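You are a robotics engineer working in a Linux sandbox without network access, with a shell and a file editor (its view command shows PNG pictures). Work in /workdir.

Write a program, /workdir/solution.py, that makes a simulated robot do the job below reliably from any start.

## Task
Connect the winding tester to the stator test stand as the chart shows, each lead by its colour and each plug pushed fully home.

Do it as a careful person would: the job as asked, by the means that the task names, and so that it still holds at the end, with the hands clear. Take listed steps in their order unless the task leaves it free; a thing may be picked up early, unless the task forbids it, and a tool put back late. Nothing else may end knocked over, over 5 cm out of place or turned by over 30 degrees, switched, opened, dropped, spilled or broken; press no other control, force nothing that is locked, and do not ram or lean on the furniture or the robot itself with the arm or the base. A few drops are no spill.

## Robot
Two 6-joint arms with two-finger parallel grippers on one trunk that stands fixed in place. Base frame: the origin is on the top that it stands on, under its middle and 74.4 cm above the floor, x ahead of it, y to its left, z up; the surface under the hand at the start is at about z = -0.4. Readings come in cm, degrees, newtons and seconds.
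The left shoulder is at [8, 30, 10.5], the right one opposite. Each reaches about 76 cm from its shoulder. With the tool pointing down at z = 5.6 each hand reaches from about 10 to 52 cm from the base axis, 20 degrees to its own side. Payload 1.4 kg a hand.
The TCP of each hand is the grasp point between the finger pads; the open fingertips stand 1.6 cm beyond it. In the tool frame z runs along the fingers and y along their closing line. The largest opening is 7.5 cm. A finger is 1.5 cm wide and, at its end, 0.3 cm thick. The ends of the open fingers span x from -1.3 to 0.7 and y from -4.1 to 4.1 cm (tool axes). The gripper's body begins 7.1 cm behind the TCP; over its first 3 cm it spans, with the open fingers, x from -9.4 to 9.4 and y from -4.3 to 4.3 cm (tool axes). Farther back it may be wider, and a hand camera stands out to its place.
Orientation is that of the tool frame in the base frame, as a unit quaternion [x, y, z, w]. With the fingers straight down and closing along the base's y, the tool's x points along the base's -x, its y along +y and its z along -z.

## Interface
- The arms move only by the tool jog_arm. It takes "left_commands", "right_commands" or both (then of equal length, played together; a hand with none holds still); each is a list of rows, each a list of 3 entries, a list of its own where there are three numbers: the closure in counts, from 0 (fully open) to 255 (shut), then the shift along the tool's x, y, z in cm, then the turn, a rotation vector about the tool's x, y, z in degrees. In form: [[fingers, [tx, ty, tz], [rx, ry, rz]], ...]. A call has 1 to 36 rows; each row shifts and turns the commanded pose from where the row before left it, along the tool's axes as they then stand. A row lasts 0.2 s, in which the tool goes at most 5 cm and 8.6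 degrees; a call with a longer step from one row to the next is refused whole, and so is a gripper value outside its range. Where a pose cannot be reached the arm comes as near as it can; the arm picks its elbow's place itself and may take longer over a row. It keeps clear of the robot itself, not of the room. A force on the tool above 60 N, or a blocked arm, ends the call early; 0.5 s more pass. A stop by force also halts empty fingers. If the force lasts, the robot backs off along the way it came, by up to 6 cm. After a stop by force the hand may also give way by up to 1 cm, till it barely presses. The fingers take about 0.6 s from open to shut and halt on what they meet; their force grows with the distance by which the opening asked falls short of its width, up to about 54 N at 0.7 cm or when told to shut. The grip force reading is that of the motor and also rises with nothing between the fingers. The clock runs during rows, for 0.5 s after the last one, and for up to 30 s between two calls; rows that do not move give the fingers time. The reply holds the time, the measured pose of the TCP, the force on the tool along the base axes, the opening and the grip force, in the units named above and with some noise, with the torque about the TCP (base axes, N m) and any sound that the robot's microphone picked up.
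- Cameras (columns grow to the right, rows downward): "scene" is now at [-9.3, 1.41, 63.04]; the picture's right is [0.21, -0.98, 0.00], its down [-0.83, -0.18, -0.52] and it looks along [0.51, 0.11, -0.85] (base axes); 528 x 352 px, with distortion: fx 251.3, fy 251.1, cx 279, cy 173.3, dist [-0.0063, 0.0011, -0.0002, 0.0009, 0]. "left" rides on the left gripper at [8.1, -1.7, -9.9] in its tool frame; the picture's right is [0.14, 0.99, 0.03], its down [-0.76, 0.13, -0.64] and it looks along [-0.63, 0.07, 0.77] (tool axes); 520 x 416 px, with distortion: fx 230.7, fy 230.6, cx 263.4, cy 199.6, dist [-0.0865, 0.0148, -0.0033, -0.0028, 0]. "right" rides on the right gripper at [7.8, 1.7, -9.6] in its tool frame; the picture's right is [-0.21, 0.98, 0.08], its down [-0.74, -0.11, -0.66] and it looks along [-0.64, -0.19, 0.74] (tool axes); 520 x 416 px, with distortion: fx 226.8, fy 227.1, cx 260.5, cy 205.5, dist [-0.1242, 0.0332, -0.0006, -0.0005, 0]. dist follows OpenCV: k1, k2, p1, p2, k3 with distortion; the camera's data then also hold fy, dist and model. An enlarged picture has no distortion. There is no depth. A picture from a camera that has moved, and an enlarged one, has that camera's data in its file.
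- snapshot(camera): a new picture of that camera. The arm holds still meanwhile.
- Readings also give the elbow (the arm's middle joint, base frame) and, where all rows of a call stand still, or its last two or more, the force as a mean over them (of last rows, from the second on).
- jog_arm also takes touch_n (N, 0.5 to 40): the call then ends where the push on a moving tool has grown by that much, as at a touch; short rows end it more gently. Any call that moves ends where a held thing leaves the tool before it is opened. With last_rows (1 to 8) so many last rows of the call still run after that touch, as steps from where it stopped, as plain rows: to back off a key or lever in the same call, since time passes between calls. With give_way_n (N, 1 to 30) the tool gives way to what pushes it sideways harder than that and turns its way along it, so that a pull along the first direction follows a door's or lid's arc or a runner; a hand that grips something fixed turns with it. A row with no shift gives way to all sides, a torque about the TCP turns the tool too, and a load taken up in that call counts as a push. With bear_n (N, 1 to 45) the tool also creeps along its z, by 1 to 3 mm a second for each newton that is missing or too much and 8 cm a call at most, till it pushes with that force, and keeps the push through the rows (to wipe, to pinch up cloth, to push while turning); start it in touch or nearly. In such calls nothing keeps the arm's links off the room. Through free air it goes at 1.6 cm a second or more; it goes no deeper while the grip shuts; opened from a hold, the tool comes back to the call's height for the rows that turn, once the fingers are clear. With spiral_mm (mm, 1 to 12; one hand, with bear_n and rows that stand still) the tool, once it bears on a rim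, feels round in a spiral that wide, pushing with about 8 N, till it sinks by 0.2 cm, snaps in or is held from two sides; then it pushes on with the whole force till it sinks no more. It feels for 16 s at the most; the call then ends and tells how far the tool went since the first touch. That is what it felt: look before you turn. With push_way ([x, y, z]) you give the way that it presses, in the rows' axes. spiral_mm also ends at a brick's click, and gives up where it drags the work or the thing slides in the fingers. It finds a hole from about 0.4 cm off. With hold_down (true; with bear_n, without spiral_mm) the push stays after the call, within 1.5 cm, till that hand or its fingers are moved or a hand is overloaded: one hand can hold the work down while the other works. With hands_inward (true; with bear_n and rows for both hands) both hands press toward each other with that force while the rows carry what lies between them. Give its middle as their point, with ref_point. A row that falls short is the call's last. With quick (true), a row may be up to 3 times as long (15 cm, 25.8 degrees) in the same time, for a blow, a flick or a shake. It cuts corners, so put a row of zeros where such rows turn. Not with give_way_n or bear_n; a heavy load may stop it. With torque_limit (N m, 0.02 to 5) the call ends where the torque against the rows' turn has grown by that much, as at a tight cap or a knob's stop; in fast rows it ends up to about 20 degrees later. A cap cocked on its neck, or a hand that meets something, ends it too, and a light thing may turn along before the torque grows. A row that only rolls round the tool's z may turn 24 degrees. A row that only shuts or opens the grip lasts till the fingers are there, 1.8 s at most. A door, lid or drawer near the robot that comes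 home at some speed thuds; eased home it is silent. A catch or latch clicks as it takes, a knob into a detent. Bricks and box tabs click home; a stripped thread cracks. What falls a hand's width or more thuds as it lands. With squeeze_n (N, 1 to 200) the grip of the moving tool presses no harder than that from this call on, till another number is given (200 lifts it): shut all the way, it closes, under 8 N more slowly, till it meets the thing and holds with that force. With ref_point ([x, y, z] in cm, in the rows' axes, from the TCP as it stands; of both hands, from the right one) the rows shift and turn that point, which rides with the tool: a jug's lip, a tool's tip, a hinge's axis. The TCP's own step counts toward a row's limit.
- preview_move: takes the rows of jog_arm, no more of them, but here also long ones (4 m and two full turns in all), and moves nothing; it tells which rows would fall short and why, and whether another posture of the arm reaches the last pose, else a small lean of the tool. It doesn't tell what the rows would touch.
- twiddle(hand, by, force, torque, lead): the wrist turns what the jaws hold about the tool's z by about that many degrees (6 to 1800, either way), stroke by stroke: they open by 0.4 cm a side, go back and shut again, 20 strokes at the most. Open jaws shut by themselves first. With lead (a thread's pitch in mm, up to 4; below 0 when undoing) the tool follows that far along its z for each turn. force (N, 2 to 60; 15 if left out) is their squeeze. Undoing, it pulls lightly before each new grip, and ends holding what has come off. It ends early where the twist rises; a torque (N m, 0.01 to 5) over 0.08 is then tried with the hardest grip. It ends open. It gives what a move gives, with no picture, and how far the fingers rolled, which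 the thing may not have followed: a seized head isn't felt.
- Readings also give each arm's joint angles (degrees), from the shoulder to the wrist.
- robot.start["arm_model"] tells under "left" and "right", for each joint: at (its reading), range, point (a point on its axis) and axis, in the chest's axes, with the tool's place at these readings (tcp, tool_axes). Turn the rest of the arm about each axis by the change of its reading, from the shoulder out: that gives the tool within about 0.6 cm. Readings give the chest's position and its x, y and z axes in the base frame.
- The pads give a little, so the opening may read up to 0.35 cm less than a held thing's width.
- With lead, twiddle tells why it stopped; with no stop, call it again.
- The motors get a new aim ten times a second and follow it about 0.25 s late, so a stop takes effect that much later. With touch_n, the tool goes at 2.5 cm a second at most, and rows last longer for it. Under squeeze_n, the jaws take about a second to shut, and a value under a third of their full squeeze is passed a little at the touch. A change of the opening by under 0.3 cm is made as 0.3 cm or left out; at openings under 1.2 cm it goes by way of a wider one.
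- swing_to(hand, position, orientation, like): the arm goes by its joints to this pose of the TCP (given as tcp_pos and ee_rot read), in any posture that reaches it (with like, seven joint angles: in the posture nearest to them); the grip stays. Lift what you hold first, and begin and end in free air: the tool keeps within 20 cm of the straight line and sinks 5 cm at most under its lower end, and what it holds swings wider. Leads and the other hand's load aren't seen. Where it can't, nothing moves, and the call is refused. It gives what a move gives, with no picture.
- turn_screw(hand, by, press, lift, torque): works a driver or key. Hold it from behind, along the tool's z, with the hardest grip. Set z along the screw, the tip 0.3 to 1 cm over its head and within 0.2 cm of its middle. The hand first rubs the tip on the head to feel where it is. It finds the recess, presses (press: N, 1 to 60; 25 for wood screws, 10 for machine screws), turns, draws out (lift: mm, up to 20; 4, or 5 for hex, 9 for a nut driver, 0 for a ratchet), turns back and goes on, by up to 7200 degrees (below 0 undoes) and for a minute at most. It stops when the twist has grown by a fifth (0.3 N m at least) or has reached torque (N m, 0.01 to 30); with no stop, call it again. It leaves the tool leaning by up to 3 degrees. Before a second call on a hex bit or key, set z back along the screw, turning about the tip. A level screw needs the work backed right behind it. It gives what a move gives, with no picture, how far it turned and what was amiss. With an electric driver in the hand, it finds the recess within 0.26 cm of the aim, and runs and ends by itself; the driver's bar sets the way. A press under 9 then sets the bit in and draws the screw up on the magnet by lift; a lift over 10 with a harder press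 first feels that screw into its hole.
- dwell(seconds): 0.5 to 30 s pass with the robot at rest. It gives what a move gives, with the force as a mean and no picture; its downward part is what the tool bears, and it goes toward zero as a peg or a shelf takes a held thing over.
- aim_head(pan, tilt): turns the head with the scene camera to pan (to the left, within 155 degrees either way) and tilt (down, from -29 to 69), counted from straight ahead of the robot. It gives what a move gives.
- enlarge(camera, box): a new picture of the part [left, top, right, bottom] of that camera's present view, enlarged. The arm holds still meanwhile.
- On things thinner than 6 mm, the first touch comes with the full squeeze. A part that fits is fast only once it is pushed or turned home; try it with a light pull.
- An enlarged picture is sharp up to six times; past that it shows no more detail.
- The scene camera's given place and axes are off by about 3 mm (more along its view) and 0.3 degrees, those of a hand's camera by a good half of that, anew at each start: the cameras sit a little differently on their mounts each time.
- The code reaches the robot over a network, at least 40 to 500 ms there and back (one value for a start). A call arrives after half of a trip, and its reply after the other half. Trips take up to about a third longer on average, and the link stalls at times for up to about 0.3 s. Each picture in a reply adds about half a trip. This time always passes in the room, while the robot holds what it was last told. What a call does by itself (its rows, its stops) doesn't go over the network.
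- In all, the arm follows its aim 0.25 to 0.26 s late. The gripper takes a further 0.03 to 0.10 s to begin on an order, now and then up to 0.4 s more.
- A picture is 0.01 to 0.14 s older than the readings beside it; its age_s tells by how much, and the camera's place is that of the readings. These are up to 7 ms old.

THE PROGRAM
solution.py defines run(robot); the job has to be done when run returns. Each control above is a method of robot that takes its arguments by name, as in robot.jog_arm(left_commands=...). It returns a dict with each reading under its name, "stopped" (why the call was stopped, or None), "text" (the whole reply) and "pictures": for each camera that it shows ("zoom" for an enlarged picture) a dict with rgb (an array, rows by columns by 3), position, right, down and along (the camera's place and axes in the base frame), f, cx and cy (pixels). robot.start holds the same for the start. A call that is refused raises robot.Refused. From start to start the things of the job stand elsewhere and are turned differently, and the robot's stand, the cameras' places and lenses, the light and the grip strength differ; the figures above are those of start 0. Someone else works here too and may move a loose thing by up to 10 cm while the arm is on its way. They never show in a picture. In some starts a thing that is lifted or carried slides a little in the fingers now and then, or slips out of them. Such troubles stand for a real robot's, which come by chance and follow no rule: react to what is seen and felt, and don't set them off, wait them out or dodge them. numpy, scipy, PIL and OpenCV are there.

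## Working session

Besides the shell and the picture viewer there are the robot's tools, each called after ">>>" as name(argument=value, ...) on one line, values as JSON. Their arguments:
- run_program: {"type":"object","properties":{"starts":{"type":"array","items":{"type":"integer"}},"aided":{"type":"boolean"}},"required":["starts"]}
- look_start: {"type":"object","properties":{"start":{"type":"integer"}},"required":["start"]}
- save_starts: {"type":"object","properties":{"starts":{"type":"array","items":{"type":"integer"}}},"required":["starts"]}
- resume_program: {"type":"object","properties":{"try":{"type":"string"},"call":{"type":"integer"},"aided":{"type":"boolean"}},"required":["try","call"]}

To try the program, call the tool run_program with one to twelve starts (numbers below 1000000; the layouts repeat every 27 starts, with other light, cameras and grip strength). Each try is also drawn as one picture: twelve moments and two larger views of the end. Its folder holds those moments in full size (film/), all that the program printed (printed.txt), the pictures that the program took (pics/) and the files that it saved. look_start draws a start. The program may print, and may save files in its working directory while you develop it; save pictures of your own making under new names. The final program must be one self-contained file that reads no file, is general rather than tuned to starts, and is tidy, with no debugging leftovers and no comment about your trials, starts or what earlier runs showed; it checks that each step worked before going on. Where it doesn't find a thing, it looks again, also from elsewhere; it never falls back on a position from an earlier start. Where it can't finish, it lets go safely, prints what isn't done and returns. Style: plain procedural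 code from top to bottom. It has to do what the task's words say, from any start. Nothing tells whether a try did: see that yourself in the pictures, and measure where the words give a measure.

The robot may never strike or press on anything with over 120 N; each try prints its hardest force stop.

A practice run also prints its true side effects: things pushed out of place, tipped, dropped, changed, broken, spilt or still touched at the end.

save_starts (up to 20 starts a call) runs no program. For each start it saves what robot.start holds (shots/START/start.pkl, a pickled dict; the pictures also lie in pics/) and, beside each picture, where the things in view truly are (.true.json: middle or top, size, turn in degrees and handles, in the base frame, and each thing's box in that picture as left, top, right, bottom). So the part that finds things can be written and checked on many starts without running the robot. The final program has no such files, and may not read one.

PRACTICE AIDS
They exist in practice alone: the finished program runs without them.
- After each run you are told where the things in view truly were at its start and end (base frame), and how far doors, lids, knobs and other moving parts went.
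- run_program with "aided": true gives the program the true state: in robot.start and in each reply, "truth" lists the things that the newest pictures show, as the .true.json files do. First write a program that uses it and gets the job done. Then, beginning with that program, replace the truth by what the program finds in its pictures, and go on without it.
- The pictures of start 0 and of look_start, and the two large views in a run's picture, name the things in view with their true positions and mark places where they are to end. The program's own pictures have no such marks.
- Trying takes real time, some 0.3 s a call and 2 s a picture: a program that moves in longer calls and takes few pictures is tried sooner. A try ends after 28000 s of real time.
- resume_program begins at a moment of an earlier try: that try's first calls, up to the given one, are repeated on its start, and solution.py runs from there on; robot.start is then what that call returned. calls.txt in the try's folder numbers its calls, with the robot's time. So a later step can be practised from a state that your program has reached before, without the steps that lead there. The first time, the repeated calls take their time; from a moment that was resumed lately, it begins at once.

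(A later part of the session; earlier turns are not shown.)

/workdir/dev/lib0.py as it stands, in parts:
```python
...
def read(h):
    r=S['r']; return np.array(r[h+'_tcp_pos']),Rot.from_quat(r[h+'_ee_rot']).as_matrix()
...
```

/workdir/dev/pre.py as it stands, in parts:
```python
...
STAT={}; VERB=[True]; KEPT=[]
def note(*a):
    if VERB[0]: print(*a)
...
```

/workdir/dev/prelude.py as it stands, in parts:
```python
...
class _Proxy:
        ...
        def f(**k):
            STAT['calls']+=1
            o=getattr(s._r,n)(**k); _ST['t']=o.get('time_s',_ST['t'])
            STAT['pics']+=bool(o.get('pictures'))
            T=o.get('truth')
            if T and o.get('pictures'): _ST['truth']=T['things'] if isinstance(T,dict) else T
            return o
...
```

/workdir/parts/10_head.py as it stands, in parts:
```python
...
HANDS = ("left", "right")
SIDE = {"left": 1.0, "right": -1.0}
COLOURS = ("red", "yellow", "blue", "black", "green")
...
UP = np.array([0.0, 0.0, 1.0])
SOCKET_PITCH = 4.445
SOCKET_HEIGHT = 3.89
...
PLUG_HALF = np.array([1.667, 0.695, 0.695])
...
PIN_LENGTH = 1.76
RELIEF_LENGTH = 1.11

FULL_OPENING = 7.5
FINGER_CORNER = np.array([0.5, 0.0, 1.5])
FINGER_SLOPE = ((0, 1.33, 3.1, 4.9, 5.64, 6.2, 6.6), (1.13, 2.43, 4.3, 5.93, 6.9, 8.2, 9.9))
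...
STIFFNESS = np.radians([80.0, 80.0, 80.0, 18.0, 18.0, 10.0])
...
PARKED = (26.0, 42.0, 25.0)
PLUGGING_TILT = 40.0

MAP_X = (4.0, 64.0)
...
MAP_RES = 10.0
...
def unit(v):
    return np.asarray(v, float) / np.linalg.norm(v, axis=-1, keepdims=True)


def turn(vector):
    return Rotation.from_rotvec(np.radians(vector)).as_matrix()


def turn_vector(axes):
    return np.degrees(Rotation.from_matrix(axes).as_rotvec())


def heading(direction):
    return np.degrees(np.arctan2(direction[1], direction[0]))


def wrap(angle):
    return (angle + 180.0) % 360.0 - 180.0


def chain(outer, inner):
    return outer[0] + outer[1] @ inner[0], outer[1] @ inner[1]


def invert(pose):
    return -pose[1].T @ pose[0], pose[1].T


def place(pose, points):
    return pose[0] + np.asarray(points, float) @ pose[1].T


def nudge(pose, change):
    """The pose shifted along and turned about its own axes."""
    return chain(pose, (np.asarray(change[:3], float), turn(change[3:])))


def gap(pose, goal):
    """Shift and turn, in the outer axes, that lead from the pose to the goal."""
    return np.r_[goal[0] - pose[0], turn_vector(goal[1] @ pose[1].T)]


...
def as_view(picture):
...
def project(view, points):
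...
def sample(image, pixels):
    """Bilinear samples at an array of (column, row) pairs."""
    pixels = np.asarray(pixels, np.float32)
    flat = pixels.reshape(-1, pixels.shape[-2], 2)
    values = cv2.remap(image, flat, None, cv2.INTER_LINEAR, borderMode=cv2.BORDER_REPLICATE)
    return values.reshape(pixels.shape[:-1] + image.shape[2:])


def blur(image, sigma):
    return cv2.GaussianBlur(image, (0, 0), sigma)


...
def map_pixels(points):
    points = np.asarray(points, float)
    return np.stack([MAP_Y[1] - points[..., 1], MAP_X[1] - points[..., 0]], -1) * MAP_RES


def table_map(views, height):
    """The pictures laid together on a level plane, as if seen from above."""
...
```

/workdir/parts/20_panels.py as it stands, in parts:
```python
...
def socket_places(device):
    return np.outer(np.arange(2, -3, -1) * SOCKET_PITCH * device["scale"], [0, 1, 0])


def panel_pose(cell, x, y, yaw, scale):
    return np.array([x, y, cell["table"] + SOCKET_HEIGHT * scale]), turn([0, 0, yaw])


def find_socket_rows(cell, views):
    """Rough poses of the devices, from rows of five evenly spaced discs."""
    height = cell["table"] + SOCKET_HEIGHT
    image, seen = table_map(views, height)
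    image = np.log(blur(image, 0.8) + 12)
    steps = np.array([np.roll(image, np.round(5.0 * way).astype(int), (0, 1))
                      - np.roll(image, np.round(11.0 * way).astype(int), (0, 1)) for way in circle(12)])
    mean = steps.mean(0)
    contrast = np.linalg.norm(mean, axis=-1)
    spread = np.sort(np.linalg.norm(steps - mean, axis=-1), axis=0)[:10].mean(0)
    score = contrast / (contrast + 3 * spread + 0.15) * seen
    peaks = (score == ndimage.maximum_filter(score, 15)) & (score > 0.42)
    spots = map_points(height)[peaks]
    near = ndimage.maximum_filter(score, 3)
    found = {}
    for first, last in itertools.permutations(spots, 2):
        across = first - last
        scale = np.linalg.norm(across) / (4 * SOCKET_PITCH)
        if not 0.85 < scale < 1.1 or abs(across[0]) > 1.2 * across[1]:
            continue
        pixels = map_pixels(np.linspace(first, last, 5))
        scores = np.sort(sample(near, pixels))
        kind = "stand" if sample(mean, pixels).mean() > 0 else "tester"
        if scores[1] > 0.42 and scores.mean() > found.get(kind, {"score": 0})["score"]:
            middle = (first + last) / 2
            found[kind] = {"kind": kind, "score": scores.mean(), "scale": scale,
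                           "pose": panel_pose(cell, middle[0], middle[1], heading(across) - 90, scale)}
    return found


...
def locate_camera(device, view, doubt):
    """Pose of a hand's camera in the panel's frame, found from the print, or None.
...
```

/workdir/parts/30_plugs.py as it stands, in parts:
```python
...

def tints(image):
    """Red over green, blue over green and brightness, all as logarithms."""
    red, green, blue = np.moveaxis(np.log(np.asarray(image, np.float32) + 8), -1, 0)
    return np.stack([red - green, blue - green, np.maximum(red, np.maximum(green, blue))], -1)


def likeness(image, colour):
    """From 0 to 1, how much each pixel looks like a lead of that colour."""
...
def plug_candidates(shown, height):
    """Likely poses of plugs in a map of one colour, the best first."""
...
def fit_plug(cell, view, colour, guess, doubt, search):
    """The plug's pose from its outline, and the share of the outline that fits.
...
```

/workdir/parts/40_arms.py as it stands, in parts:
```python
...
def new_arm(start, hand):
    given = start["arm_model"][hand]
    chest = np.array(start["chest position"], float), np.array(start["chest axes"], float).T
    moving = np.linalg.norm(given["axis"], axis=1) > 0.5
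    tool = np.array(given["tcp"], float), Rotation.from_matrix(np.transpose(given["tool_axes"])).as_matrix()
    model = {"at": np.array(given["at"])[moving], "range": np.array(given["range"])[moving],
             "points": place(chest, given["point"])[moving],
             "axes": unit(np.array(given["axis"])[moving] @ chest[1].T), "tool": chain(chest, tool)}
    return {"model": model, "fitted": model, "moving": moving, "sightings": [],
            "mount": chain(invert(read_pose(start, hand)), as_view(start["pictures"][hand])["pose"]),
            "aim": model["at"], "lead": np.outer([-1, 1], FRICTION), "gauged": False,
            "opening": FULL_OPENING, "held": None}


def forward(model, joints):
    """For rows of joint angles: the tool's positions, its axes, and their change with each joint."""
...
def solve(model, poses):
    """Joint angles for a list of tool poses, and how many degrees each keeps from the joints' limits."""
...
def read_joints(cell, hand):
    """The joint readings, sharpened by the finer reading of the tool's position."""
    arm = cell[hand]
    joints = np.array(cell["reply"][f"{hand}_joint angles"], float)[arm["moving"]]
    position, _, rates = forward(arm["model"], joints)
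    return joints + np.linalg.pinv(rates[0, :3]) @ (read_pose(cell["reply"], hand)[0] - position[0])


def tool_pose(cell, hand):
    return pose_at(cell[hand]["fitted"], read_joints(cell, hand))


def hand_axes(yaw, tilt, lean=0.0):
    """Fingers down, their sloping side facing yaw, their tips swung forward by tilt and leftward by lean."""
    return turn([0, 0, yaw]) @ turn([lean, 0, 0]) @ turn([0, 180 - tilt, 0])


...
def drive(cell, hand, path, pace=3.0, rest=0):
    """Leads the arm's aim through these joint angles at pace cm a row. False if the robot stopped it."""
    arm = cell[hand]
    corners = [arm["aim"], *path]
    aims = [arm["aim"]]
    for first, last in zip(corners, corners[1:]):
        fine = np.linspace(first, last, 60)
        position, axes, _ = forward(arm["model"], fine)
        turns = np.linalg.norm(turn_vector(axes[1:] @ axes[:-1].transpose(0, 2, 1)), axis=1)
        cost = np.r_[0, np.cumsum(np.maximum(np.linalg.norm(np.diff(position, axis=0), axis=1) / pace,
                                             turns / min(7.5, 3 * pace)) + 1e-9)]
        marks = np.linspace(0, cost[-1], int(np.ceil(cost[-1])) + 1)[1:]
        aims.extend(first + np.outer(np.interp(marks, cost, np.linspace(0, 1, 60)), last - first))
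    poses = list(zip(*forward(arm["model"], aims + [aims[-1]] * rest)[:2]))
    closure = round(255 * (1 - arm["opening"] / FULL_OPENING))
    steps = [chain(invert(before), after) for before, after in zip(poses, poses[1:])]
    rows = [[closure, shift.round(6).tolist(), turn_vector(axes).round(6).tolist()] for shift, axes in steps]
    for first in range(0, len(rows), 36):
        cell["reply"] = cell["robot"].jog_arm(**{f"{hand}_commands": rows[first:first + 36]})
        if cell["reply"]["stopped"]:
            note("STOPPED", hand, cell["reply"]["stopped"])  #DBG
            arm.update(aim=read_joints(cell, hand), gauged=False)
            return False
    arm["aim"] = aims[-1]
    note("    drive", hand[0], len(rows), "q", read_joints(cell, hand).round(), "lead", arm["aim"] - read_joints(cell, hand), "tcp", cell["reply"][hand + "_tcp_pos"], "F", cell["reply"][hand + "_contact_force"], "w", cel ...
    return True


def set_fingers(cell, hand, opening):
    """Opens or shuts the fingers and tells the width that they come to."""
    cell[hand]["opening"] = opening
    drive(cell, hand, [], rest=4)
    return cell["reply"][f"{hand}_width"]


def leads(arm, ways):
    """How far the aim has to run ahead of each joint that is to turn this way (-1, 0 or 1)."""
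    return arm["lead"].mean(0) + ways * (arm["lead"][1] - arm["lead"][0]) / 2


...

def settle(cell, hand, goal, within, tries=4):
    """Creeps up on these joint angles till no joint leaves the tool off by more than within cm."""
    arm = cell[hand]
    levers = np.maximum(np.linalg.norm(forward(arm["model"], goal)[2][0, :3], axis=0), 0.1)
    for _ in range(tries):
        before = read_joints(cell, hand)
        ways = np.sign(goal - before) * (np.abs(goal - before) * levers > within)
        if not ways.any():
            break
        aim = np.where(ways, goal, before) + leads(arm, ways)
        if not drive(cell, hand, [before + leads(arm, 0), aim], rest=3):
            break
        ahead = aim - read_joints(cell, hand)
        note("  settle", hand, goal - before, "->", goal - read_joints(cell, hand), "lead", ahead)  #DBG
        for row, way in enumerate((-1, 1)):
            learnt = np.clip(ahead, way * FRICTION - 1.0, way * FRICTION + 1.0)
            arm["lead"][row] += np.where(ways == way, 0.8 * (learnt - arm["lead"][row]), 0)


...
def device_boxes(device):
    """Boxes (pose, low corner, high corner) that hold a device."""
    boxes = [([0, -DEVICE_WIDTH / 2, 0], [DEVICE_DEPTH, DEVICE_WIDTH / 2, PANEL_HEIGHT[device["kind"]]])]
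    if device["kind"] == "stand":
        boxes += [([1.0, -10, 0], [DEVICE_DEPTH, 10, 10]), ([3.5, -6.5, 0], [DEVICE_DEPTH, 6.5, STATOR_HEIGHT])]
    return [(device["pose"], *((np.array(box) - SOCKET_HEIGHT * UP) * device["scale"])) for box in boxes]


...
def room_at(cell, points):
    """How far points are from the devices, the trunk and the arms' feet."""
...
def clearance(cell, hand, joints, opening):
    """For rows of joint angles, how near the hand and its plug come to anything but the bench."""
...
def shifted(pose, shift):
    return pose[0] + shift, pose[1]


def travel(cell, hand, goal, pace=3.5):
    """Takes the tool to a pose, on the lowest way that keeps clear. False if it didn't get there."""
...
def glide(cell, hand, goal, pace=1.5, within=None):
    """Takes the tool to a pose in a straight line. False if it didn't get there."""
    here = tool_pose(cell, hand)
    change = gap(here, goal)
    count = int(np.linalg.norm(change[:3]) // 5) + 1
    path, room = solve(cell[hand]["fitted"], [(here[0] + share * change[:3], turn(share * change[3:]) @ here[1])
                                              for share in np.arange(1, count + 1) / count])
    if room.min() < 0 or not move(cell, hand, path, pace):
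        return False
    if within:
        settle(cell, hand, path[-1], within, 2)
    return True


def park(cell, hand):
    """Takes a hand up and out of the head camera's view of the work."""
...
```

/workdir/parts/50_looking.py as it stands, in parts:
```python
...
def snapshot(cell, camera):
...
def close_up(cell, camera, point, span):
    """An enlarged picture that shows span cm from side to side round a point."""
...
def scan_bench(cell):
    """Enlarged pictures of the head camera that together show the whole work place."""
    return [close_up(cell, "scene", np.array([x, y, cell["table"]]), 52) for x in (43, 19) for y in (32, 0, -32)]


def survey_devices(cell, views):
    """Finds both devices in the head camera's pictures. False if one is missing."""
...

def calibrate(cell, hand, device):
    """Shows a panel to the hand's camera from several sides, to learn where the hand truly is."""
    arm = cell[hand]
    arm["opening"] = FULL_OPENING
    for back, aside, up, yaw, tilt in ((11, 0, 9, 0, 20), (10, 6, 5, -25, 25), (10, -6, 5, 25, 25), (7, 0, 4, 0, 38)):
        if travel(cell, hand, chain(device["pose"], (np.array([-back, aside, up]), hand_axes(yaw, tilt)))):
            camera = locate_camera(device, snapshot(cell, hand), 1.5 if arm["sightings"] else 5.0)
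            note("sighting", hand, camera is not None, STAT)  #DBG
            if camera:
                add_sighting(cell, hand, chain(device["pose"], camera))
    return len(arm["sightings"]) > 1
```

View /workdir/view/m1.png

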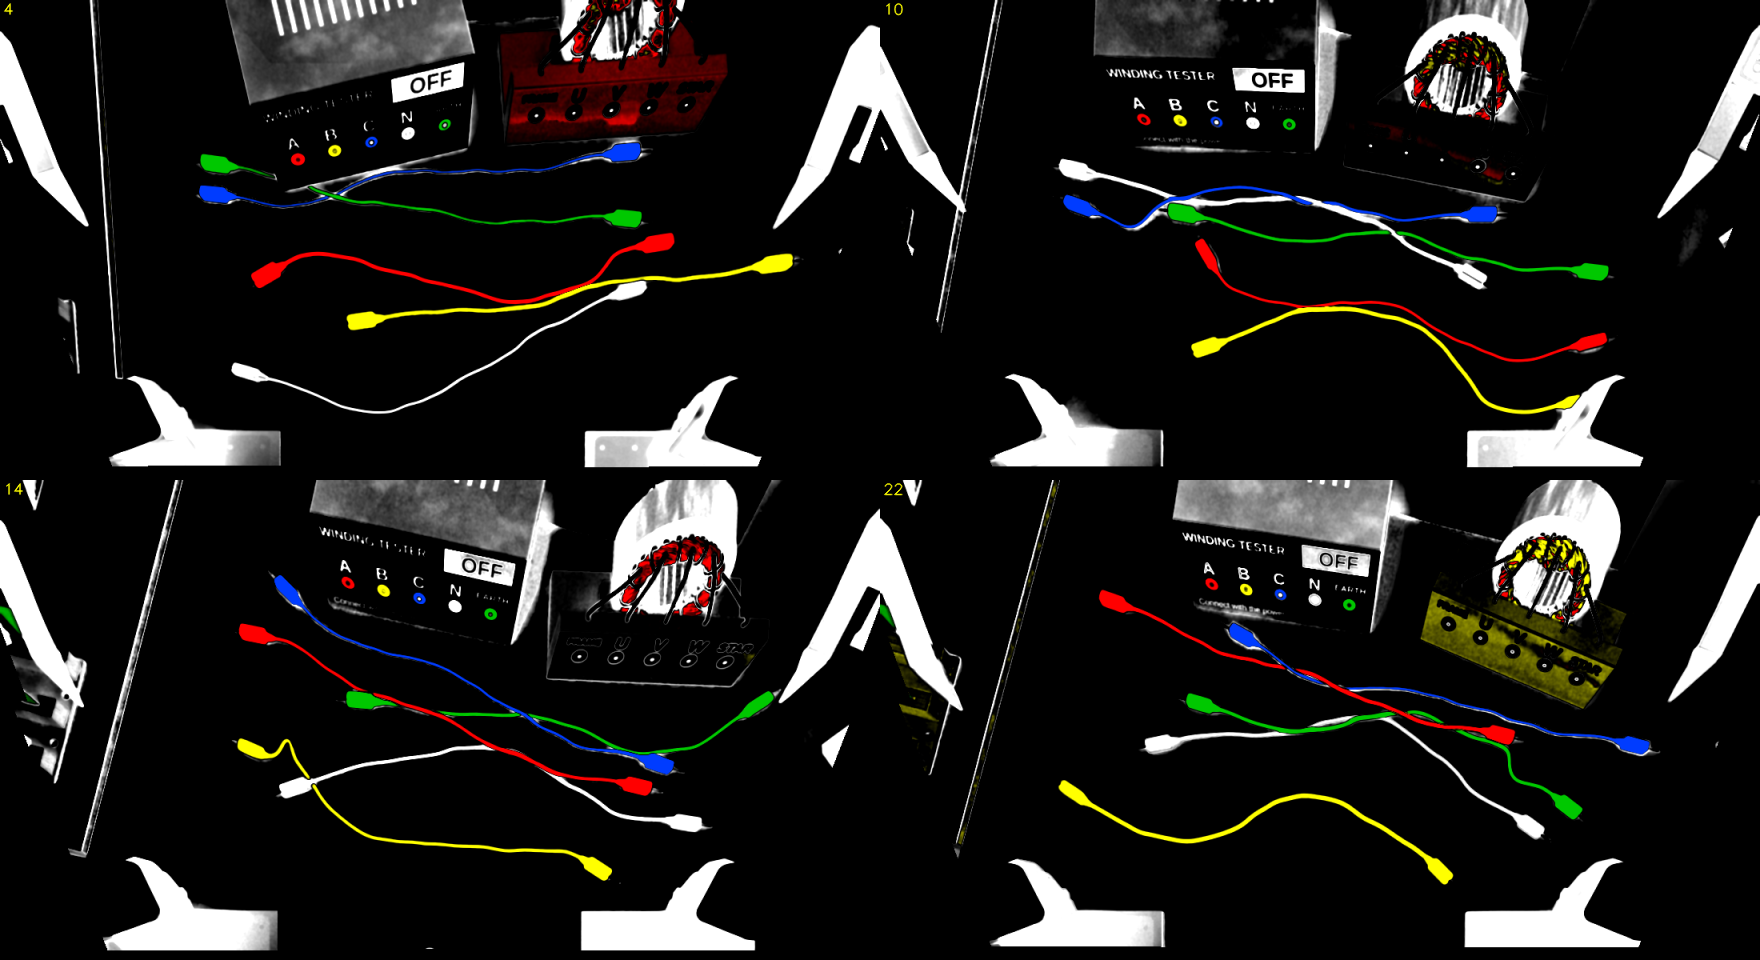

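```bash
cd /workdir && python3 - <<'EOF'
import re
p='parts/40_arms.py'; s=open(p).read()
s=s.replace('''        if cell["reply"]["stopped"]:
''','''        cell["snaps"] += "snap" in str(cell["reply"].get("heard"))
        if cell["reply"]["stopped"]:
''')
s=s.replace('''def settle(cell, hand, goal, within, tries=4):
    """Creeps up on these joint angles till no joint leaves the tool off by more than within cm."""
''','''def settle(cell, hand, goal, within, free):
    """Creeps up on these joint angles till no joint leaves the tool off by more than within cm.

    What is left over in free air tells the joints' friction in this posture."""
''')
s=s.replace("    for _ in range(tries):\n        before = read_joints","    for _ in range(2):\n        before = read_joints")
s=s.replace('''            arm["lead"][row] += np.where(ways == way, 0.8 * (learnt - arm["lead"][row]), 0)''','''            arm["lead"][row] += np.where(free & (ways == way), 0.8 * (learnt - arm["lead"][row]), 0)''')
s=s.replace("        settle(cell, hand, path[-1], within, 2)","        settle(cell, hand, path[-1], within, goal[0][2] > cell[\"table\"] + 3)")
s=s.replace('''    return [(device["pose"], *((np.array(box)''','''    for colour in device["plugged"]:
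        socket = np.array([0, (2 - device["sockets"][colour]) * SOCKET_PITCH, SOCKET_HEIGHT])
        boxes.append((socket - PLUG_HALF * [2, 1, 1], socket + PLUG_HALF * [0, 1, 1]))
    return [(device["pose"], *((np.array(box)''')
s=s.replace('''that hold a device."""''','''that hold a device and the plugs in it."""''')
s=s.replace('''"opening": FULL_OPENING, "held": None}''','''"opening": FULL_OPENING, "held": None, "biases": []}''')
open(p,'w').write(s)
p='parts/20_panels.py'; s=open(p).read()
s=s.replace('''"score": scores.mean(), "scale": scale,''','''"score": scores.mean(), "scale": scale, "plugged": {},''')
open(p,'w').write(s)
p='parts/10_head.py'; s=open(p).read()
s=s.replace('''RELIEF_LENGTH = 1.11
''','''CABLE_LENGTH = 46.0
''')
s=s.replace('''PLUGGING_TILT = 40.0
''','''PLUGGING_TILT = 41.0
PICK_OPENING = 2.6
HOVER = 5.5
''')
open(p,'w').write(s)
p='parts/50_looking.py'; s=open(p).read()
s=s.replace('''def calibrate(cell''','''def follow_device(cell, device):
    """Finds a device again, also if it has been moved. Gives a close view in its panel's frame, or None."""
    for shift in sorted(itertools.product((0, -5, 5, -10, 10), repeat=2), key=np.linalg.norm):
        guess = shifted(device["pose"], [*shift, 0])
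        view = close_up(cell, "scene", guess[0] + UP, 31)
        camera = locate_camera({**device, "pose": guess}, view, 2.0)
        if camera:
            sockets = socket_places(device)
            seen = project({**view, "pose": camera}, sockets)

            def misfit(spot):
                return (project(view, place(panel_pose(cell, *spot, device["scale"]), sockets)) - seen).ravel()

            spot = least_squares(misfit, [*guess[0][:2], heading(guess[1][:, 0])]).x
            note("follow", device["kind"], shift, spot, STAT)  #DBG
            device["pose"] = panel_pose(cell, *spot, device["scale"])
            return {**view, "pose": chain(invert(device["pose"]), view["pose"])}
    note("follow FAILED", device["kind"])  #DBG
    return None


def behind_something(cell, point):
    """Whether the head camera sees a device or the robot on its way to this point."""
    eye = cell["lenses"]["scene"]["pose"][0]
    return room_at(cell, point + np.outer(np.linspace(0, 0.25, 30), eye - point)).min() < -0.2


def map_leads(cell):
    """Maps where each colour shows on the bench."""
    image, seen = table_map(scan_bench(cell), lying_height(cell))
    cell["maps"] = {colour: likeness(blur(image, 1.0), colour) * seen for colour in COLOURS}
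    keep_map(image)  #DBG


def room_on_bench(cell, colour):
    """A map of how far it is to the nearest lead of another colour."""
    shown = {name: cell["maps"][name] > 0.5 for name in COLOURS}
    shown["black"] = ndimage.binary_opening(cell["maps"]["black"] > 0.8, np.ones((3, 3)))
    own = ndimage.binary_dilation(shown.pop(colour), iterations=2)
    return ndimage.distance_transform_edt(own | ~np.any(list(shown.values()), axis=0)).astype(np.float32) / MAP_RES


def likely_plugs(cell, colour):
    return [(score, pose) for score, pose in plug_candidates(cell["maps"][colour], lying_height(cell))
            if not behind_something(cell, pose[0])]


def loose_plugs(cell, colour, count):
    """Poses of up to count plugs of a colour that lie on the bench."""
    found = []
    for score, guess in likely_plugs(cell, colour)[:6]:
        if sum(merit > 1.7 for merit, _ in found) == count:
            break
        view = close_up(cell, "scene", guess[0], 20)
        pose, quality = fit_plug(cell, view, colour, guess, [0.5, 0.5, 0.02, 3, 3, 10], 0.6)
        note("candidate", colour, pose[0], heading(pose[1][:, 0]), score, quality)  #DBG
        found.append((score + quality, level(pose)))
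    return [pose for merit, pose in sorted(found, key=lambda each: -each[0])[:count] if merit > 1.3]


def sight_panel(cell, hand, device):
    """The panel's pose as this hand's camera sees it, or None."""
    view = snapshot(cell, hand)
    camera = locate_camera(device, view, 1.0)
    if not camera: note("NO PANEL", STAT)  #DBG
    return camera and chain(view["pose"], invert(camera))


def calibrate(cell''')
open(p,'w').write(s)
p='parts/30_plugs.py'; s=open(p).read()
s=s.replace('''def tints(image):''','''def lying_height(cell):
    return cell["table"] + PLUG_HALF[2] * cell["scale"]


def level(pose):
    return pose[0], turn([0, 0, heading(pose[1][:, 0])])


def tints(image):''')
open(p,'w').write(s)
EOF
cat > parts/60_handling.py <<'EOF'
# ---------------------------------------------------------------- picking up and laying down
# A grip is the tool's pose in the frame of a plug that lies on the bench.

def grip_pose(cell, axes, along, above):
    """The grip whose fingertips lie that far along the plug, and that far above the bench."""
    tips = np.array([FINGER_CORNER + [-x, side * (PICK_OPENING / 2 + 0.3), 0]
                     for x in (0, FINGER_SLOPE[1][0]) for side in (-1, 1)]) @ axes.T
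    middle = tips.mean(0)
    return np.array([along - middle[0], -middle[1], above - PLUG_HALF[2] * cell["scale"] - tips[:, 2].min()]), axes


def plugging_grip(cell):
    """Leaning back so far that the gripper stays behind the plug's front."""
    return grip_pose(cell, hand_axes(0, PLUGGING_TILT), 0.0, 0.22)


def ease(cell, hand, tools):
    """For each pose of the tool, from 0 to 1, how easily the hand gets there; below 0 if it doesn't."""
    joints, room = solve(cell[hand]["fitted"], tools)
    return np.minimum(np.minimum((room - 3) / 12, (clearance(cell, hand, joints, PICK_OPENING) - 0.3) / 1.5), 1)


def ready_to_plug(cell, hand, colour, plug):
    """Whether the hand can take the plug with the plugging grip where it lies."""
    tool = chain(plug, plugging_grip(cell))
    around = place(plug, list(itertools.product(np.arange(-2, 2.1, 0.5), np.arange(-1.5, 1.6, 0.5), [0])))
    room = sample(room_on_bench(cell, colour), map_pixels(around)).min()
    note("ready?", ease(cell, hand, [tool, shifted(tool, HOVER * UP)]), room)  #DBG
    return room > 0.4 and ease(cell, hand, [tool, shifted(tool, HOVER * UP)]).min() > 0.2


def choose_grip(cell, wanted, colour, plug):
    """Merit, hand and grip of the best way to pick a plug up, the wanted hand first; None if there's none."""
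    styles = np.array(list(itertools.product((0, 180), (-28, -14, 0, 14, 28, 42), (-24, -12, 0, 12, 24),
                                             (-0.8, 0, 0.8))))
    grips = [grip_pose(cell, hand_axes(flip, tilt, lean), along, max(0.45 - abs(lean) / 45, 0.05))
             for flip, tilt, lean, along in styles]
    tools = [chain(plug, grip) for grip in grips]
    fingers = np.array(list(itertools.product((-0.4, 0, 0.4), (-1.5, -1.1, 0, 1.1, 1.5), [0])))
    spots = place(plug, fingers + np.outer(styles[:, 3], [1, 0, 0])[:, None])
    room = sample(room_on_bench(cell, colour), map_pixels(spots))
    merits = 2 * np.minimum(room, 0.4).mean(1) - np.abs(styles - [0, 8, 0, 0]) @ [0.004, 0.012, 0.04, 0.15]
    options = []
    for hand in HANDS:
        easy = np.minimum(ease(cell, hand, tools), ease(cell, hand, [raised(tool, HOVER) for tool in tools]))
        options += [(merit + each - 1.5 * (hand != wanted), hand, grip)
                    for merit, each, grip in zip(merits, easy, grips) if each > 0]
    if options: note("grip", [(o[0], o[1], styles[[g is o[2] for g in grips]]) for o in [max(options, key=lambda o: o[0])]])  #DBG
    return max(options, key=lambda option: option[0], default=None)


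def raised(tool, height):
    """The tool drawn up from a plug, without brushing it sideways."""
    across = tool[1][:, 1]
    return shifted(tool, height * unit(UP - across[2] * across))


def choose_spot(cell, hand, wanted, colour, plug, held, margin):
    """A free place to lay a plug so that the wanted hand can take it for plugging.

    The cable turns the plug back a little, so it is turned margin degrees farther than needed."""
    side, was = SIDE[wanted], heading(plug[1][:, 0])
    grid = np.array(list(itertools.product(np.arange(15, 42, 2.5), side * np.arange(-6, 40, 2.5),
                                           side * np.arange(-30, 91, 15))))
    positions, axes = np.c_[grid[:, :2], np.full(len(grid), plug[0][2])], turn(np.outer(grid[:, 2], UP))
    around = np.array(list(itertools.product(np.arange(-4, 3.1), (-1.5, 0, 1.5), [0])))
    around = positions[:, None] + around @ axes.transpose(0, 2, 1)
    free = np.minimum(sample(room_on_bench(cell, colour), map_pixels(around)), room_at(cell, around) - 2).min(1)
    pivots = positions - 8 * axes[:, :, 0]
    cost = (1.5 * np.maximum(2.5 - free, 0) + 0.012 * np.abs(wrap(grid[:, 2] - was))
            + 0.08 * np.linalg.norm(pivots - place(plug, [-8, 0, 0]), axis=1))
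    for device in cell["devices"].values():
        if colour in device["plugged"]:
            anchor = place(device["pose"], socket_places(device)[device["sockets"][colour]] - [6, 0, 0])
            span = np.linalg.norm(positions - 4 * axes[:, :, 0] - anchor, axis=1)
            cost += np.maximum(span - 0.8 * CABLE_LENGTH * cell["scale"], 0)
    best = np.argsort(cost)[:1200]
    spots = list(zip(positions[best], axes[best]))
    sprung = [nudge(spot, [0, 0, 0, 0, 0, side * margin]) for spot in spots]
    laying = ease(cell, hand, [shifted(chain(spot, invert(held)), rise * UP) for rise in (0, HOVER) for spot in spots])
    taking = ease(cell, wanted, [chain(spot, plugging_grip(cell)) for spot in spots + sprung])
    astray = 0.1 * np.linalg.norm(grid[best] - [30, 22 * side, 0], axis=1) / 3
    cost = (cost[best] + 100 * (laying.reshape(2, -1).min(0) < 0.15)
            + (4 + astray) * (taking.reshape(2, -1).min(0) < 0.4))
    note("spot", grid[best][cost.argmin()], cost.min(), free[best][cost.argmin()])  #DBG
    return spots[cost.argmin()] if cost.min() < 100 else plug


def sight_plug(cell, hand, colour, guess, search, turns=(0,)):
    """The pose of a lying plug in the hand camera's picture, or None."""
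    view = close_up(cell, hand, guess[0], 6 + 3 * search)
    doubt = [0.4 + search / 2] * 3 + [2, 2, 3 + 2 * search]
    for yaw in turns:
        pose, quality = fit_plug(cell, view, colour, nudge(guess, [0, 0, 0, 0, 0, yaw]), doubt, search)
        note("sight", colour, search, yaw, "off", chain(invert(guess), pose)[0], turn_vector(guess[1].T @ pose[1]), quality)  #DBG
        if quality > 0.45:
            return level(pose)
    return None


def holds_plug(cell, hand):
    """Whether the fingers stand as wide as one plug."""
    return -0.3 < cell["reply"][f"{hand}_width"] - 2 * PLUG_HALF[1] * cell["scale"] < 0.15


def take(cell, hand, colour, plug, grip):
    """Picks a plug up and tells where it lay, or None if it isn't in the hand."""
    arm = cell[hand]
    arm["opening"] = PICK_OPENING + 1.0
    if not travel(cell, hand, raised(chain(plug, grip), HOVER)):
        return None
    plug = sight_plug(cell, hand, colour, plug, 2.0, (0, -15, 15))
    if not plug or not glide(cell, hand, raised(chain(plug, grip), 2.0), within=0.15):
        return None
    plug = sight_plug(cell, hand, colour, plug, 0.8)
    arm["opening"] = PICK_OPENING
    if plug and glide(cell, hand, chain(plug, grip), 0.7, within=0.12):
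        plug = sight_plug(cell, hand, colour, plug, 0.5) or plug
        position, axes = chain(invert(tool_pose(cell, hand)), plug)
        ahead = unit(axes[:, 0] * [1, 0, 1])
        arm["held"] = position * [1, 0, 1], np.array([ahead, np.sign(axes[1, 1]) * np.array([0, 1, 0]),
                                                      np.sign(axes[1, 1]) * np.cross(ahead, [0, 1, 0])]).T
        note("rel", chain(invert(plug), tool_pose(cell, hand))[0] - grip[0], cell["reply"][hand + "_contact_force"])  #DBG
        set_fingers(cell, hand, 0.0)
        if holds_plug(cell, hand) and glide(cell, hand, raised(tool_pose(cell, hand), HOVER)) and holds_plug(cell, hand):
            return plug
    note("TAKE FAILED", cell["reply"][hand + "_width"])  #DBG
    let_go(cell, hand)
    return None


def let_go(cell, hand):
    set_fingers(cell, hand, PICK_OPENING)
    cell[hand]["held"] = None
    glide(cell, hand, raised(tool_pose(cell, hand), HOVER))


def lay_down(cell, hand, spot):
    goal = chain(spot, invert(cell[hand]["held"]))
    if travel(cell, hand, shifted(goal, HOVER * UP), 2.5):
        glide(cell, hand, goal, 1.0)
    let_go(cell, hand)


EOF
cat > parts/70_plugging.py <<'EOF'
# ---------------------------------------------------------------- plugging in
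# A tip is the place of the pin's end, counted from the socket's mouth in the panel's axes.

def pin_end(cell):
    return np.array([(PLUG_HALF[0] + PIN_LENGTH) * cell["scale"], 0.0, 0.0])


def tool_for(cell, hand, mouth, tip):
    """The tool's pose that holds the plug square to the panel with its pin's end at tip."""
    return chain(chain(mouth, (tip - pin_end(cell), np.eye(3))), invert(cell[hand]["held"]))


def joints_for(cell, hand, mouth, tip):
    return solve(cell[hand]["fitted"], [tool_for(cell, hand, mouth, tip)])[0][0]


def sight_socket(cell, hand, device, colour):
    """The pose of the socket's mouth and the held plug's tip, as the hand's camera sees them."""
    panel = sight_panel(cell, hand, device)
    if not panel:
        return None, None
    mouth = socket_pose(device, colour, panel)
    return mouth, place(chain(invert(mouth), chain(tool_pose(cell, hand), cell[hand]["held"])), pin_end(cell))


def socket_pose(device, colour, panel):
    return chain(panel, (socket_places(device)[device["sockets"][colour]], np.eye(3)))


def measure_held(cell, hand, colour):
    """Measures where the plug sits in the fingers. False if it doesn't sit as it was taken."""
    arm, tool = cell[hand], tool_pose(cell, hand)
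    guess = chain(tool, arm["held"])
    view = close_up(cell, hand, guess[0], 5)
    pose, quality = fit_plug(cell, view, colour, guess, [0.3, 0.3, 0.3, 0.3, 0.05, 0.05], 0.6)
    note("held", colour, chain(invert(guess), pose)[0], quality)  #DBG
    if quality > 0.2:
        arm["held"] = chain(invert(tool), pose)
    return holds_plug(cell, hand) and quality > 0.2


def line_up(cell, hand, device, colour, bias):
    """Brings the pin's end close before the socket. Gives the mouth's pose, or None."""
    for _ in range(8):
        mouth, tip = sight_socket(cell, hand, device, colour)
        if not mouth:
            return None
        off = tip - bias
        note("line", off)  #DBG
        aside = np.linalg.norm(off[1:])
        if aside < 0.07 and off[0] > -0.6:
            break
        back = 0.35 if aside < 0.4 and off[0] > -1.5 else 0.9
        settle(cell, hand, joints_for(cell, hand, mouth, bias - [back, 0, 0]), 0.035, True)
    return mouth


def pushing_aim(cell, hand, mouth, tip, way, force=0.0):
    """The aim that takes the pin's end to tip, going in (way 1) or out (-1), and pushes on by force newtons."""
    arm = cell[hand]
    joints = joints_for(cell, hand, mouth, tip)
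    _, axes, rates = forward(arm["fitted"], joints)
    ahead = mouth[1][:, 0]
    ways = np.clip(10 * way * np.linalg.solve(rates[0], np.r_[ahead, 0, 0, 0]), -1, 1)
    torques = rates[0].T @ np.r_[np.degrees(ahead), np.cross(axes[0] @ arm["held"][0], ahead)] * force / 100
    return joints + leads(arm, ways) + torques / STIFFNESS


def find_hole(cell, hand, device, colour):
    """Feeds the pin into the socket, trying round the best guess. False if it stays outside."""
    arm = cell[hand]
    bias = np.median(arm["biases"] + [[-0.2, 0, 0]], axis=0)
    for aside, up in ((0, 0), (0, 0.17), (0, -0.17), (0.17, 0.05), (-0.17, 0.05), (0, 0.35), (0, -0.35)):
        guess = bias + [0, aside, up]
        mouth = line_up(cell, hand, device, colour, guess)
        if not mouth:
            return False
        path = [pushing_aim(cell, hand, mouth, guess + [depth, 0, 0], 1, force)
                for depth, force in ((-0.2, 0), (0.3, 1), (1.2, 1))]
        if not drive(cell, hand, path, 0.3, rest=2):
            return False
        _, tip = sight_socket(cell, hand, device, colour)
        note("FED", colour, device["kind"], "guess", guess, "tip", tip)  #DBG
        if tip is not None and tip[0] - bias[0] > 0.6:
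            return True
        drive(cell, hand, [pushing_aim(cell, hand, mouth, guess - [1.0, 0, 0], -1)], 0.7, rest=2)
        if not measure_held(cell, hand, colour):
            return False
    return False


def press_home(cell, hand, device, colour):
    """Gives the plug short pushes, each firmer than the last, till it snaps home.

    The device's mass takes a short push, where a lasting one would slide it away."""
    snaps = cell["snaps"]
    mouth, tip = sight_socket(cell, hand, device, colour)
    for force in (8, 11, 14, 17, 20, 24, 28, 33):
        if not mouth or cell["snaps"] > snaps:
            break
        drive(cell, hand, [pushing_aim(cell, hand, mouth, tip - [0.5, 0, 0], -1)], 0.7, rest=2)
        drive(cell, hand, [pushing_aim(cell, hand, mouth, tip + [0.4, 0, 0], 1, each) for each in (force, 0)], 4.9, rest=2)
        mouth, tip = sight_socket(cell, hand, device, colour)
        note("PULSE", colour, device["kind"], force, tip, mouth and gap(socket_pose(device, colour, device["pose"]), mouth), cell["snaps"] > snaps)  #DBG
    if mouth and cell["snaps"] > snaps:
        cell[hand]["biases"].append(tip - [PIN_LENGTH * cell["scale"], 0, 0])
    return cell["snaps"] > snaps


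def plug_in(cell, hand, device, colour):
    """Takes the held plug to its socket and pushes it home. False if it is still in the hand."""
    arm = cell[hand]
    before = tool_for(cell, hand, socket_pose(device, colour, device["pose"]), np.array([-2.0, 0, 0]))
    if not travel(cell, hand, shifted(before, 2.5 * UP), 2.5) or not measure_held(cell, hand, colour):
        return False
    mouth, _ = sight_socket(cell, hand, device, colour)
    snaps = cell["snaps"]
    if not (mouth and glide(cell, hand, tool_for(cell, hand, mouth, np.array([-1.3, 0, 0])), 1.0)
            and find_hole(cell, hand, device, colour)):
        glide(cell, hand, before)
        return False
    device["plugged"][colour] = cell["snaps"] > snaps or press_home(cell, hand, device, colour)
    note("PLUGGED", colour, device["kind"], device["plugged"][colour])  #DBG
    drive(cell, hand, [read_joints(cell, hand) + leads(arm, 0)], 1.0, rest=1)
    set_fingers(cell, hand, PICK_OPENING)
    arm["held"] = None
    glide(cell, hand, shifted(tool_pose(cell, hand), device["pose"][1] @ [-2.5, 0, 4.5]))
    return True


EOF
cat > parts/90_job.py <<'EOF'
# ---------------------------------------------------------------- the job

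def standing_out(cell, device, colour, view):
    """How far a plug stands out of its socket in a view of the panel, or None if it isn't there."""
    home = socket_places(device)[device["sockets"][colour]] - [PLUG_HALF[0] * cell["scale"], 0, 0], np.eye(3)
    pose, quality = fit_plug(cell, view, colour, home, [0.6, 0.03, 0.01, 8, 0.5, 0.5], 0.5)
    note("seat", device["kind"], colour, home[0][0] - pose[0][0], turn_vector(pose[1]), quality)  #DBG
    return home[0][0] - pose[0][0] if quality > 0.3 else None


def look_round(cell):
    """With the hands out of the way, sees where the devices and the leads now are."""
    for hand in HANDS:
        park(cell, hand)
    for device in cell["devices"].values():
        view = follow_device(cell, device)
        for colour in device["plugged"] if view else ():
            standing_out(cell, device, colour, view)
    map_leads(cell)


def open_devices(cell, colour):
    """The devices that still lack this lead, from left to right."""
    return sorted((device for device in cell["devices"].values() if colour not in device["plugged"]),
                  key=lambda device: -device["pose"][0][1])


def next_lead(cell, setbacks):
    """The lead to go on with: a begun one first, then the one nearest to the devices."""
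    def rank(colour):
        count = len(open_devices(cell, colour))
        ahead = [max(place(invert(device["pose"]), pose[0])[0] for device in cell["devices"].values()) + pose[0][0]
                 for _, pose in likely_plugs(cell, colour)[:count]]
        return setbacks[colour] // 3, count, -max(ahead, default=0)

    return min((colour for colour in COLOURS if open_devices(cell, colour) and setbacks[colour] < 9),
               key=rank, default=None)


def advance_lead(cell, colour, layings):
    """Plugs one end of a lead in, or lays it ready for that. False if neither came off."""
    devices = open_devices(cell, colour)
    plugs = sorted(loose_plugs(cell, colour, len(devices)), key=lambda plug: -plug[0][1])
    if len(plugs) < len(devices):
        devices = [min(devices, key=lambda device: abs(device["pose"][0][1] - plug[0][1])) for plug in plugs]
    ends = list(zip(devices, plugs))
    for device, plug in ends:
        hand = device["hand"]
        if ready_to_plug(cell, hand, colour, plug):
            note("== PLUG", colour, device["kind"])  #DBG
            lay = take(cell, hand, colour, plug, plugging_grip(cell))
            if lay and not plug_in(cell, hand, device, colour):
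                lay_down(cell, hand, lay)
            layings[colour] = 0
            return colour in device["plugged"]
    options = [(choose_grip(cell, device["hand"], colour, plug), device, plug) for device, plug in ends]
    options = [option for option in options if option[0]]
    if not options:
        return False
    (_, hand, grip), device, plug = max(options, key=lambda option: option[0][0])
    note("== RELAY", colour, device["kind"], hand)  #DBG
    lay = take(cell, hand, colour, plug, grip)
    if not lay:
        return False
    margin = min(20 + 12 * layings[colour], 50)
    lay_down(cell, hand, choose_spot(cell, hand, device["hand"], colour, lay, cell[hand]["held"], margin))
    layings[colour] += 1
    return layings[colour] < 3


def run(robot):
    cell = {"robot": robot, "reply": robot.start, "table": -0.55, "devices": {}, "snaps": 0,
            "lenses": {camera: as_view(picture) for camera, picture in robot.start["pictures"].items()}}
    for hand in HANDS:
        cell[hand] = new_arm(robot.start, hand)
    for hand in HANDS:
        park(cell, hand)
    robot.aim_head(pan=0, tilt=55)
    snapshot(cell, "scene")
    survey_devices(cell, scan_bench(cell))
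    cell["devices"]["tester"].update(hand="left", sockets=dict(zip(COLOURS, range(5))))
    cell["devices"]["stand"].update(hand="right", sockets=dict(zip(COLOURS, (1, 2, 3, 4, 0))))
    for device in cell["devices"].values():
        calibrate(cell, device["hand"], device)
        park(cell, device["hand"])
    work(cell)


def work(cell):
    setbacks, layings = dict.fromkeys(COLOURS, 0), dict.fromkeys(COLOURS, 0)
    while True:
        if checkpoint(cell): break  #DBG
        look_round(cell)
        colour = next_lead(cell, setbacks)
        if not colour:
            break
        if not advance_lead(cell, colour, layings):
            note("SETBACK", colour)  #DBG
            setbacks[colour] += 1
EOF
cat >> dev/prelude.py <<'EOF'
MAXR=[99]
def checkpoint(cell):
    STAT['round']=STAT.get('round',0)+1
    note('#### ROUND',STAT['round'],{k:d['plugged'] for k,d in cell['devices'].items()})
    _pk.dump({k:v for k,v in cell.items() if k not in('robot','maps')},open(f"cell_{STAT['calls']}.pkl",'wb'))
    return STAT['round']>MAXR[0]
def keep_map(image): cv2.imwrite(f"map_{STAT['calls']:04d}.jpg",image[...,::-1].astype(np.uint8))
EOF
cat > dev/build.py <<'EOF'
import sys,glob
# build.py [final | dev] [file.py ...] ["python line" ...]
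args=sys.argv[1:]
s=''.join(open(f).read() for f in sorted(glob.glob('/workdir/parts/*.py')))
if 'final' in args: s=''.join(l for l in s.splitlines(True) if not l.rstrip().endswith('#DBG')).rstrip()+'\n'
else:
    s+=''.join(open(f).read() for f in args if f.endswith('.py'))
    s+=open('/workdir/dev/prelude.py').read()
    s+=''.join(a+'\n' for a in args if '=' in a)
compile(s,'solution.py','exec'); open('/workdir/solution.py','w').write(s); print(args,len(s.splitlines()),'lines')
EOF
cat >> dev/pre.py <<'EOF'
def keep_map(image): pass
def checkpoint(cell): pass
EOF
python3 dev/build.py 'MAXR[0]=4'
```

```text
['MAXR[0]=4'] 1302 lines
```

>>> run_program(starts=[0,5,7,14])

```text
start 0: the program ran to its end; ended at 239 s after 168 calls; force stops 0; side effects: none; picture: runs/016_start0/film.png
truly, at the start (base frame, cm): red test lead middle [29.7, -1.5, -0.1]; red plug middle [34.5, 23.6, 0.3], turned -155.0 degrees; red plug middle [26.2, -25.6, 0.3], turned -178.0 degrees; yellow test lead middle [20.8, 9.6, -0.1]; yellow plug middle [22.6, 35.0, 0.3], turned -155.0 degrees; yellow plug middle [21.7, -16.2, 0.3], turned -84.0 degrees; blue test lead middle [39.2, 8.8, -0.1]; blue plug middle [42.8, 34.1, 0.3], turned -35.0 degrees; blue plug middle [36.9, -16.9, 0.3], turned -52.0 degrees; black test lead middle [24.5, 2.0, -0.1]; black plug middle [28.8, 26.2, 0.3], turned -85.0 degrees; black plug middle [13.9, -19.6, 0.3], turned -178.0 degrees; green test lead middle [34.1, -6.0, 0.0]; green plug middle [42.7, 18.6, 0.3], turned -144.0 degrees; green plug middle [28.9, -30.7, 0.3], turned -22.0 degrees; stator test stand middle [46.5, -19.6, 6.7], turned -96.0 degrees
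truly, at the end (base frame, cm): red test lead middle [29.7, -1.5, -0.1]; red plug middle [34.5, 23.7, 0.3], turned -157.0 degrees; red plug middle [26.2, -25.6, 0.3], turned -175.0 degrees; yellow test lead middle [20.8, 9.6, -0.1]; yellow plug middle [22.6, 35.0, 0.3], turned -155.0 degrees; yellow plug middle [21.7, -16.2, 0.3], turned -84.0 degrees; blue test lead middle [39.2, 8.8, -0.1]; blue plug middle [42.8, 34.1, 0.3], turned -35.0 degrees; blue plug middle [36.9, -16.9, 0.3], turned -57.0 degrees; black test lead middle [24.6, 2.1, -0.1]; black plug middle [28.7, 26.5, 0.3], turned -95.0 degrees; black plug middle [13.9, -19.6, 0.3], turned -179.0 degrees; green test lead middle [32.1, 7.0, 0.6]; green plug middle [37.2, 30.8, 0.4], turned -120.0 degrees; green plug middle [43.7, -10.4, 3.5], turned -131.0 degrees; phase separator middle [35.5, 53.1, 4.6], turned -98.0 degrees

start 5: the program ran to its end; ended at 204 s after 163 calls; force stops 0; side effects: none; picture: runs/016_start5/film.png
truly, at the start (base frame, cm): red test lead middle [28.7, 17.7, -0.3]; red plug middle [29.0, 41.1, 0.2], turned -66.0 degrees; red plug middle [28.5, -8.3, -0.1], turned 7.0 degrees; yellow test lead middle [24.3, 11.7, -0.6]; yellow plug middle [18.5, -12.5, -0.1], turned 86.0 degrees; blue test lead middle [41.4, 13.7, -0.6]; blue plug middle [45.9, 39.5, -0.1], turned -150.0 degrees; blue plug middle [37.1, -12.1, -0.1], turned -38.0 degrees; black test lead middle [28.1, 12.7, -0.6]; black plug middle [34.6, 35.7, -0.1], turned 155.0 degrees; black plug middle [25.3, -12.3, -0.1], turned -23.0 degrees; green test lead middle [34.5, 3.8, -0.6]; green plug middle [37.6, 26.2, -0.1], turned -81.0 degrees; green plug middle [28.7, -19.3, -0.1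], turned -77.0 degrees; winding tester middle [52.6, 21.0, 4.7], turned -100.0 degrees; stator test stand middle [49.0, -12.3, 6.4], turned -93.0 degrees
truly, at the end (base frame, cm): red test lead middle [28.7, 17.7, -0.3]; red plug middle [28.9, 41.2, 0.2], turned -66.0 degrees; red plug middle [28.5, -8.3, -0.1], turned 0.0 degrees; yellow test lead middle [24.3, 11.7, -0.6]; yellow plug middle [19.7, 36.8, -0.1], turned 126.0 degrees; yellow plug middle [18.5, -12.5, -0.1], turned 86.0 degrees; blue test lead middle [36.4, 10.3, 0.2]; blue plug middle [44.9, 22.4, 3.2], turned 101.0 degrees; blue plug middle [37.0, -13.0, -0.1], turned 164.0 degrees; black test lead middle [28.1, 12.7, -0.6]; black plug middle [34.5, 35.8, -0.1], turned 143.0 degrees; black plug middle [25.3, -12.3, -0.1], turned -24.0 degrees; green test lead middle [34.5, 3.7, -0.6]; green plug middle [37.6, 26.2, -0.1], turned -80.0 degrees; green plug middle [28.7, -19.3, -0.1], turned -77.0 degrees; winding tester middle [52.6, 21.0, 4.7], turned -100.0 degrees

start 7: the program ran to its end; ended at 227 s after 176 calls; force stops 0; side effects: none; picture: runs/016_start7/film.png
truly, at the start (base frame, cm): red test lead middle [31.2, 9.1, -0.6]; red plug middle [36.8, 33.7, -0.2], turned 39.0 degrees; red plug middle [28.5, -16.5, -0.2], turned -124.0 degrees; yellow test lead middle [24.4, -0.9, -0.6]; yellow plug middle [25.4, 24.8, -0.2], turned 147.0 degrees; yellow plug middle [22.4, -26.5, -0.2], turned 179.0 degrees; blue test lead middle [39.6, 10.2, -0.6]; blue plug middle [44.5, 35.7, -0.2], turned 115.0 degrees; blue plug middle [36.4, -15.4, -0.2], turned -87.0 degrees; black test lead middle [18.2, 16.2, -0.6]; black plug middle [28.3, 37.9, -0.2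], turned -67.0 degrees; black plug middle [16.5, -7.7, -0.2], turned -142.0 degrees; green test lead middle [35.8, -2.7, -0.5]; green plug middle [36.6, 22.8, -0.2], turned 111.0 degrees; green plug middle [35.0, -25.8, -0.2], turned -6.0 degrees; winding tester middle [51.8, 17.5, 4.3], turned -100.0 degrees
truly, at the end (base frame, cm): red test lead middle [31.1, 9.1, -0.6]; red plug middle [36.8, 33.7, -0.2], turned 65.0 degrees; red plug middle [28.5, -16.5, -0.2], turned -114.0 degrees; yellow test lead middle [24.4, -0.9, -0.6]; yellow plug middle [25.4, 24.8, -0.2], turned 43.0 degrees; yellow plug middle [22.4, -26.5, -0.2], turned 179.0 degrees; blue test lead middle [32.9, 15.9, -0.4]; blue plug middle [31.6, 41.8, -0.2], turned 86.0 degrees; blue plug middle [31.5, -10.0, -0.2], turned -103.0 degrees; black test lead middle [18.3, 16.3, -0.6]; black plug middle [27.7, 38.9, -0.2], turned -59.0 degrees; black plug middle [16.5, -7.8, -0.2], turned -54.0 degrees; green test lead middle [35.5, 4.9, -0.4]; green plug middle [40.1, 26.2, -0.2], turned -9.0 degrees; green plug middle [45.0, 0.4, -0.1], turned -63.0 degrees; winding tester middle [51.8, 17.5, 4.3], turned -100.0 degrees

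start 14: the program ran to its end; ended at 250 s after 169 calls; force stops 0; side effects: none; picture: runs/016_start14/film.png
truly, at the start (base frame, cm): red test lead middle [33.7, -1.5, 0.5]; red plug middle [44.2, 22.2, 0.6], turned 135.0 degrees; red plug middle [25.3, -26.1, 0.6], turned -62.0 degrees; yellow test lead middle [21.2, 2.9, 0.5]; yellow plug middle [29.7, 22.2, 1.2], turned -57.0 degrees; yellow plug middle [14.9, -21.2, 0.6], turned -54.0 degrees; blue test lead middle [37.8, -4.8, 0.3]; blue plug middle [49.8, 18.0, 0.6], turned 43.0 degrees; blue plug middle [28.0, -28.8, 0.6], turned 124.0 degrees; black test lead middle [27.1, -7.7, 0.2]; black plug middle [25.0, 17.2, 0.6], turned -67.0 degrees; black plug middle [20.8, -32.2, 0.6], turned -169.0 degrees; green test lead middle [33.0, -16.7, 0.2]; green plug middle [36.0, 9.1, 0.6], turned 97.0 degrees; green plug middle [35.8, -41.0, 0.6], turned 132.0 degrees; stator test stand middle [44.9, -26.4, 7.0], turned -92.0 degrees
truly, at the end (base frame, cm): red test lead middle [33.2, -1.4, 0.4]; red plug middle [44.2, 22.2, 0.6], turned -99.0 degrees; red plug middle [21.8, -24.6, 0.6], turned 102.0 degrees; yellow test lead middle [21.2, 2.9, 0.5]; yellow plug middle [29.8, 22.2, 1.2], turned -63.0 degrees; yellow plug middle [14.9, -21.2, 0.6], turned -52.0 degrees; blue test lead middle [22.8, -18.4, 1.1]; blue plug middle [24.0, 1.9, 0.7], turned -151.0 degrees; blue plug middle [38.1, -30.9, 3.9], turned 24.0 degrees; black test lead middle [26.8, -7.6, 0.2]; black plug middle [25.0, 17.2, 0.6], turned -72.0 degrees; black plug middle [20.1, -31.8, 0.6], turned 142.0 degrees; green test lead middle [33.0, -16.7, 0.2]; green plug middle [36.0, 9.1, 0.6], turned 142.0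 degrees; green plug middle [35.2, -40.9, 0.6], turned -158.0 degrees; winding tester middle [51.8, -0.1, 5.4], turned -102.0 degrees
```

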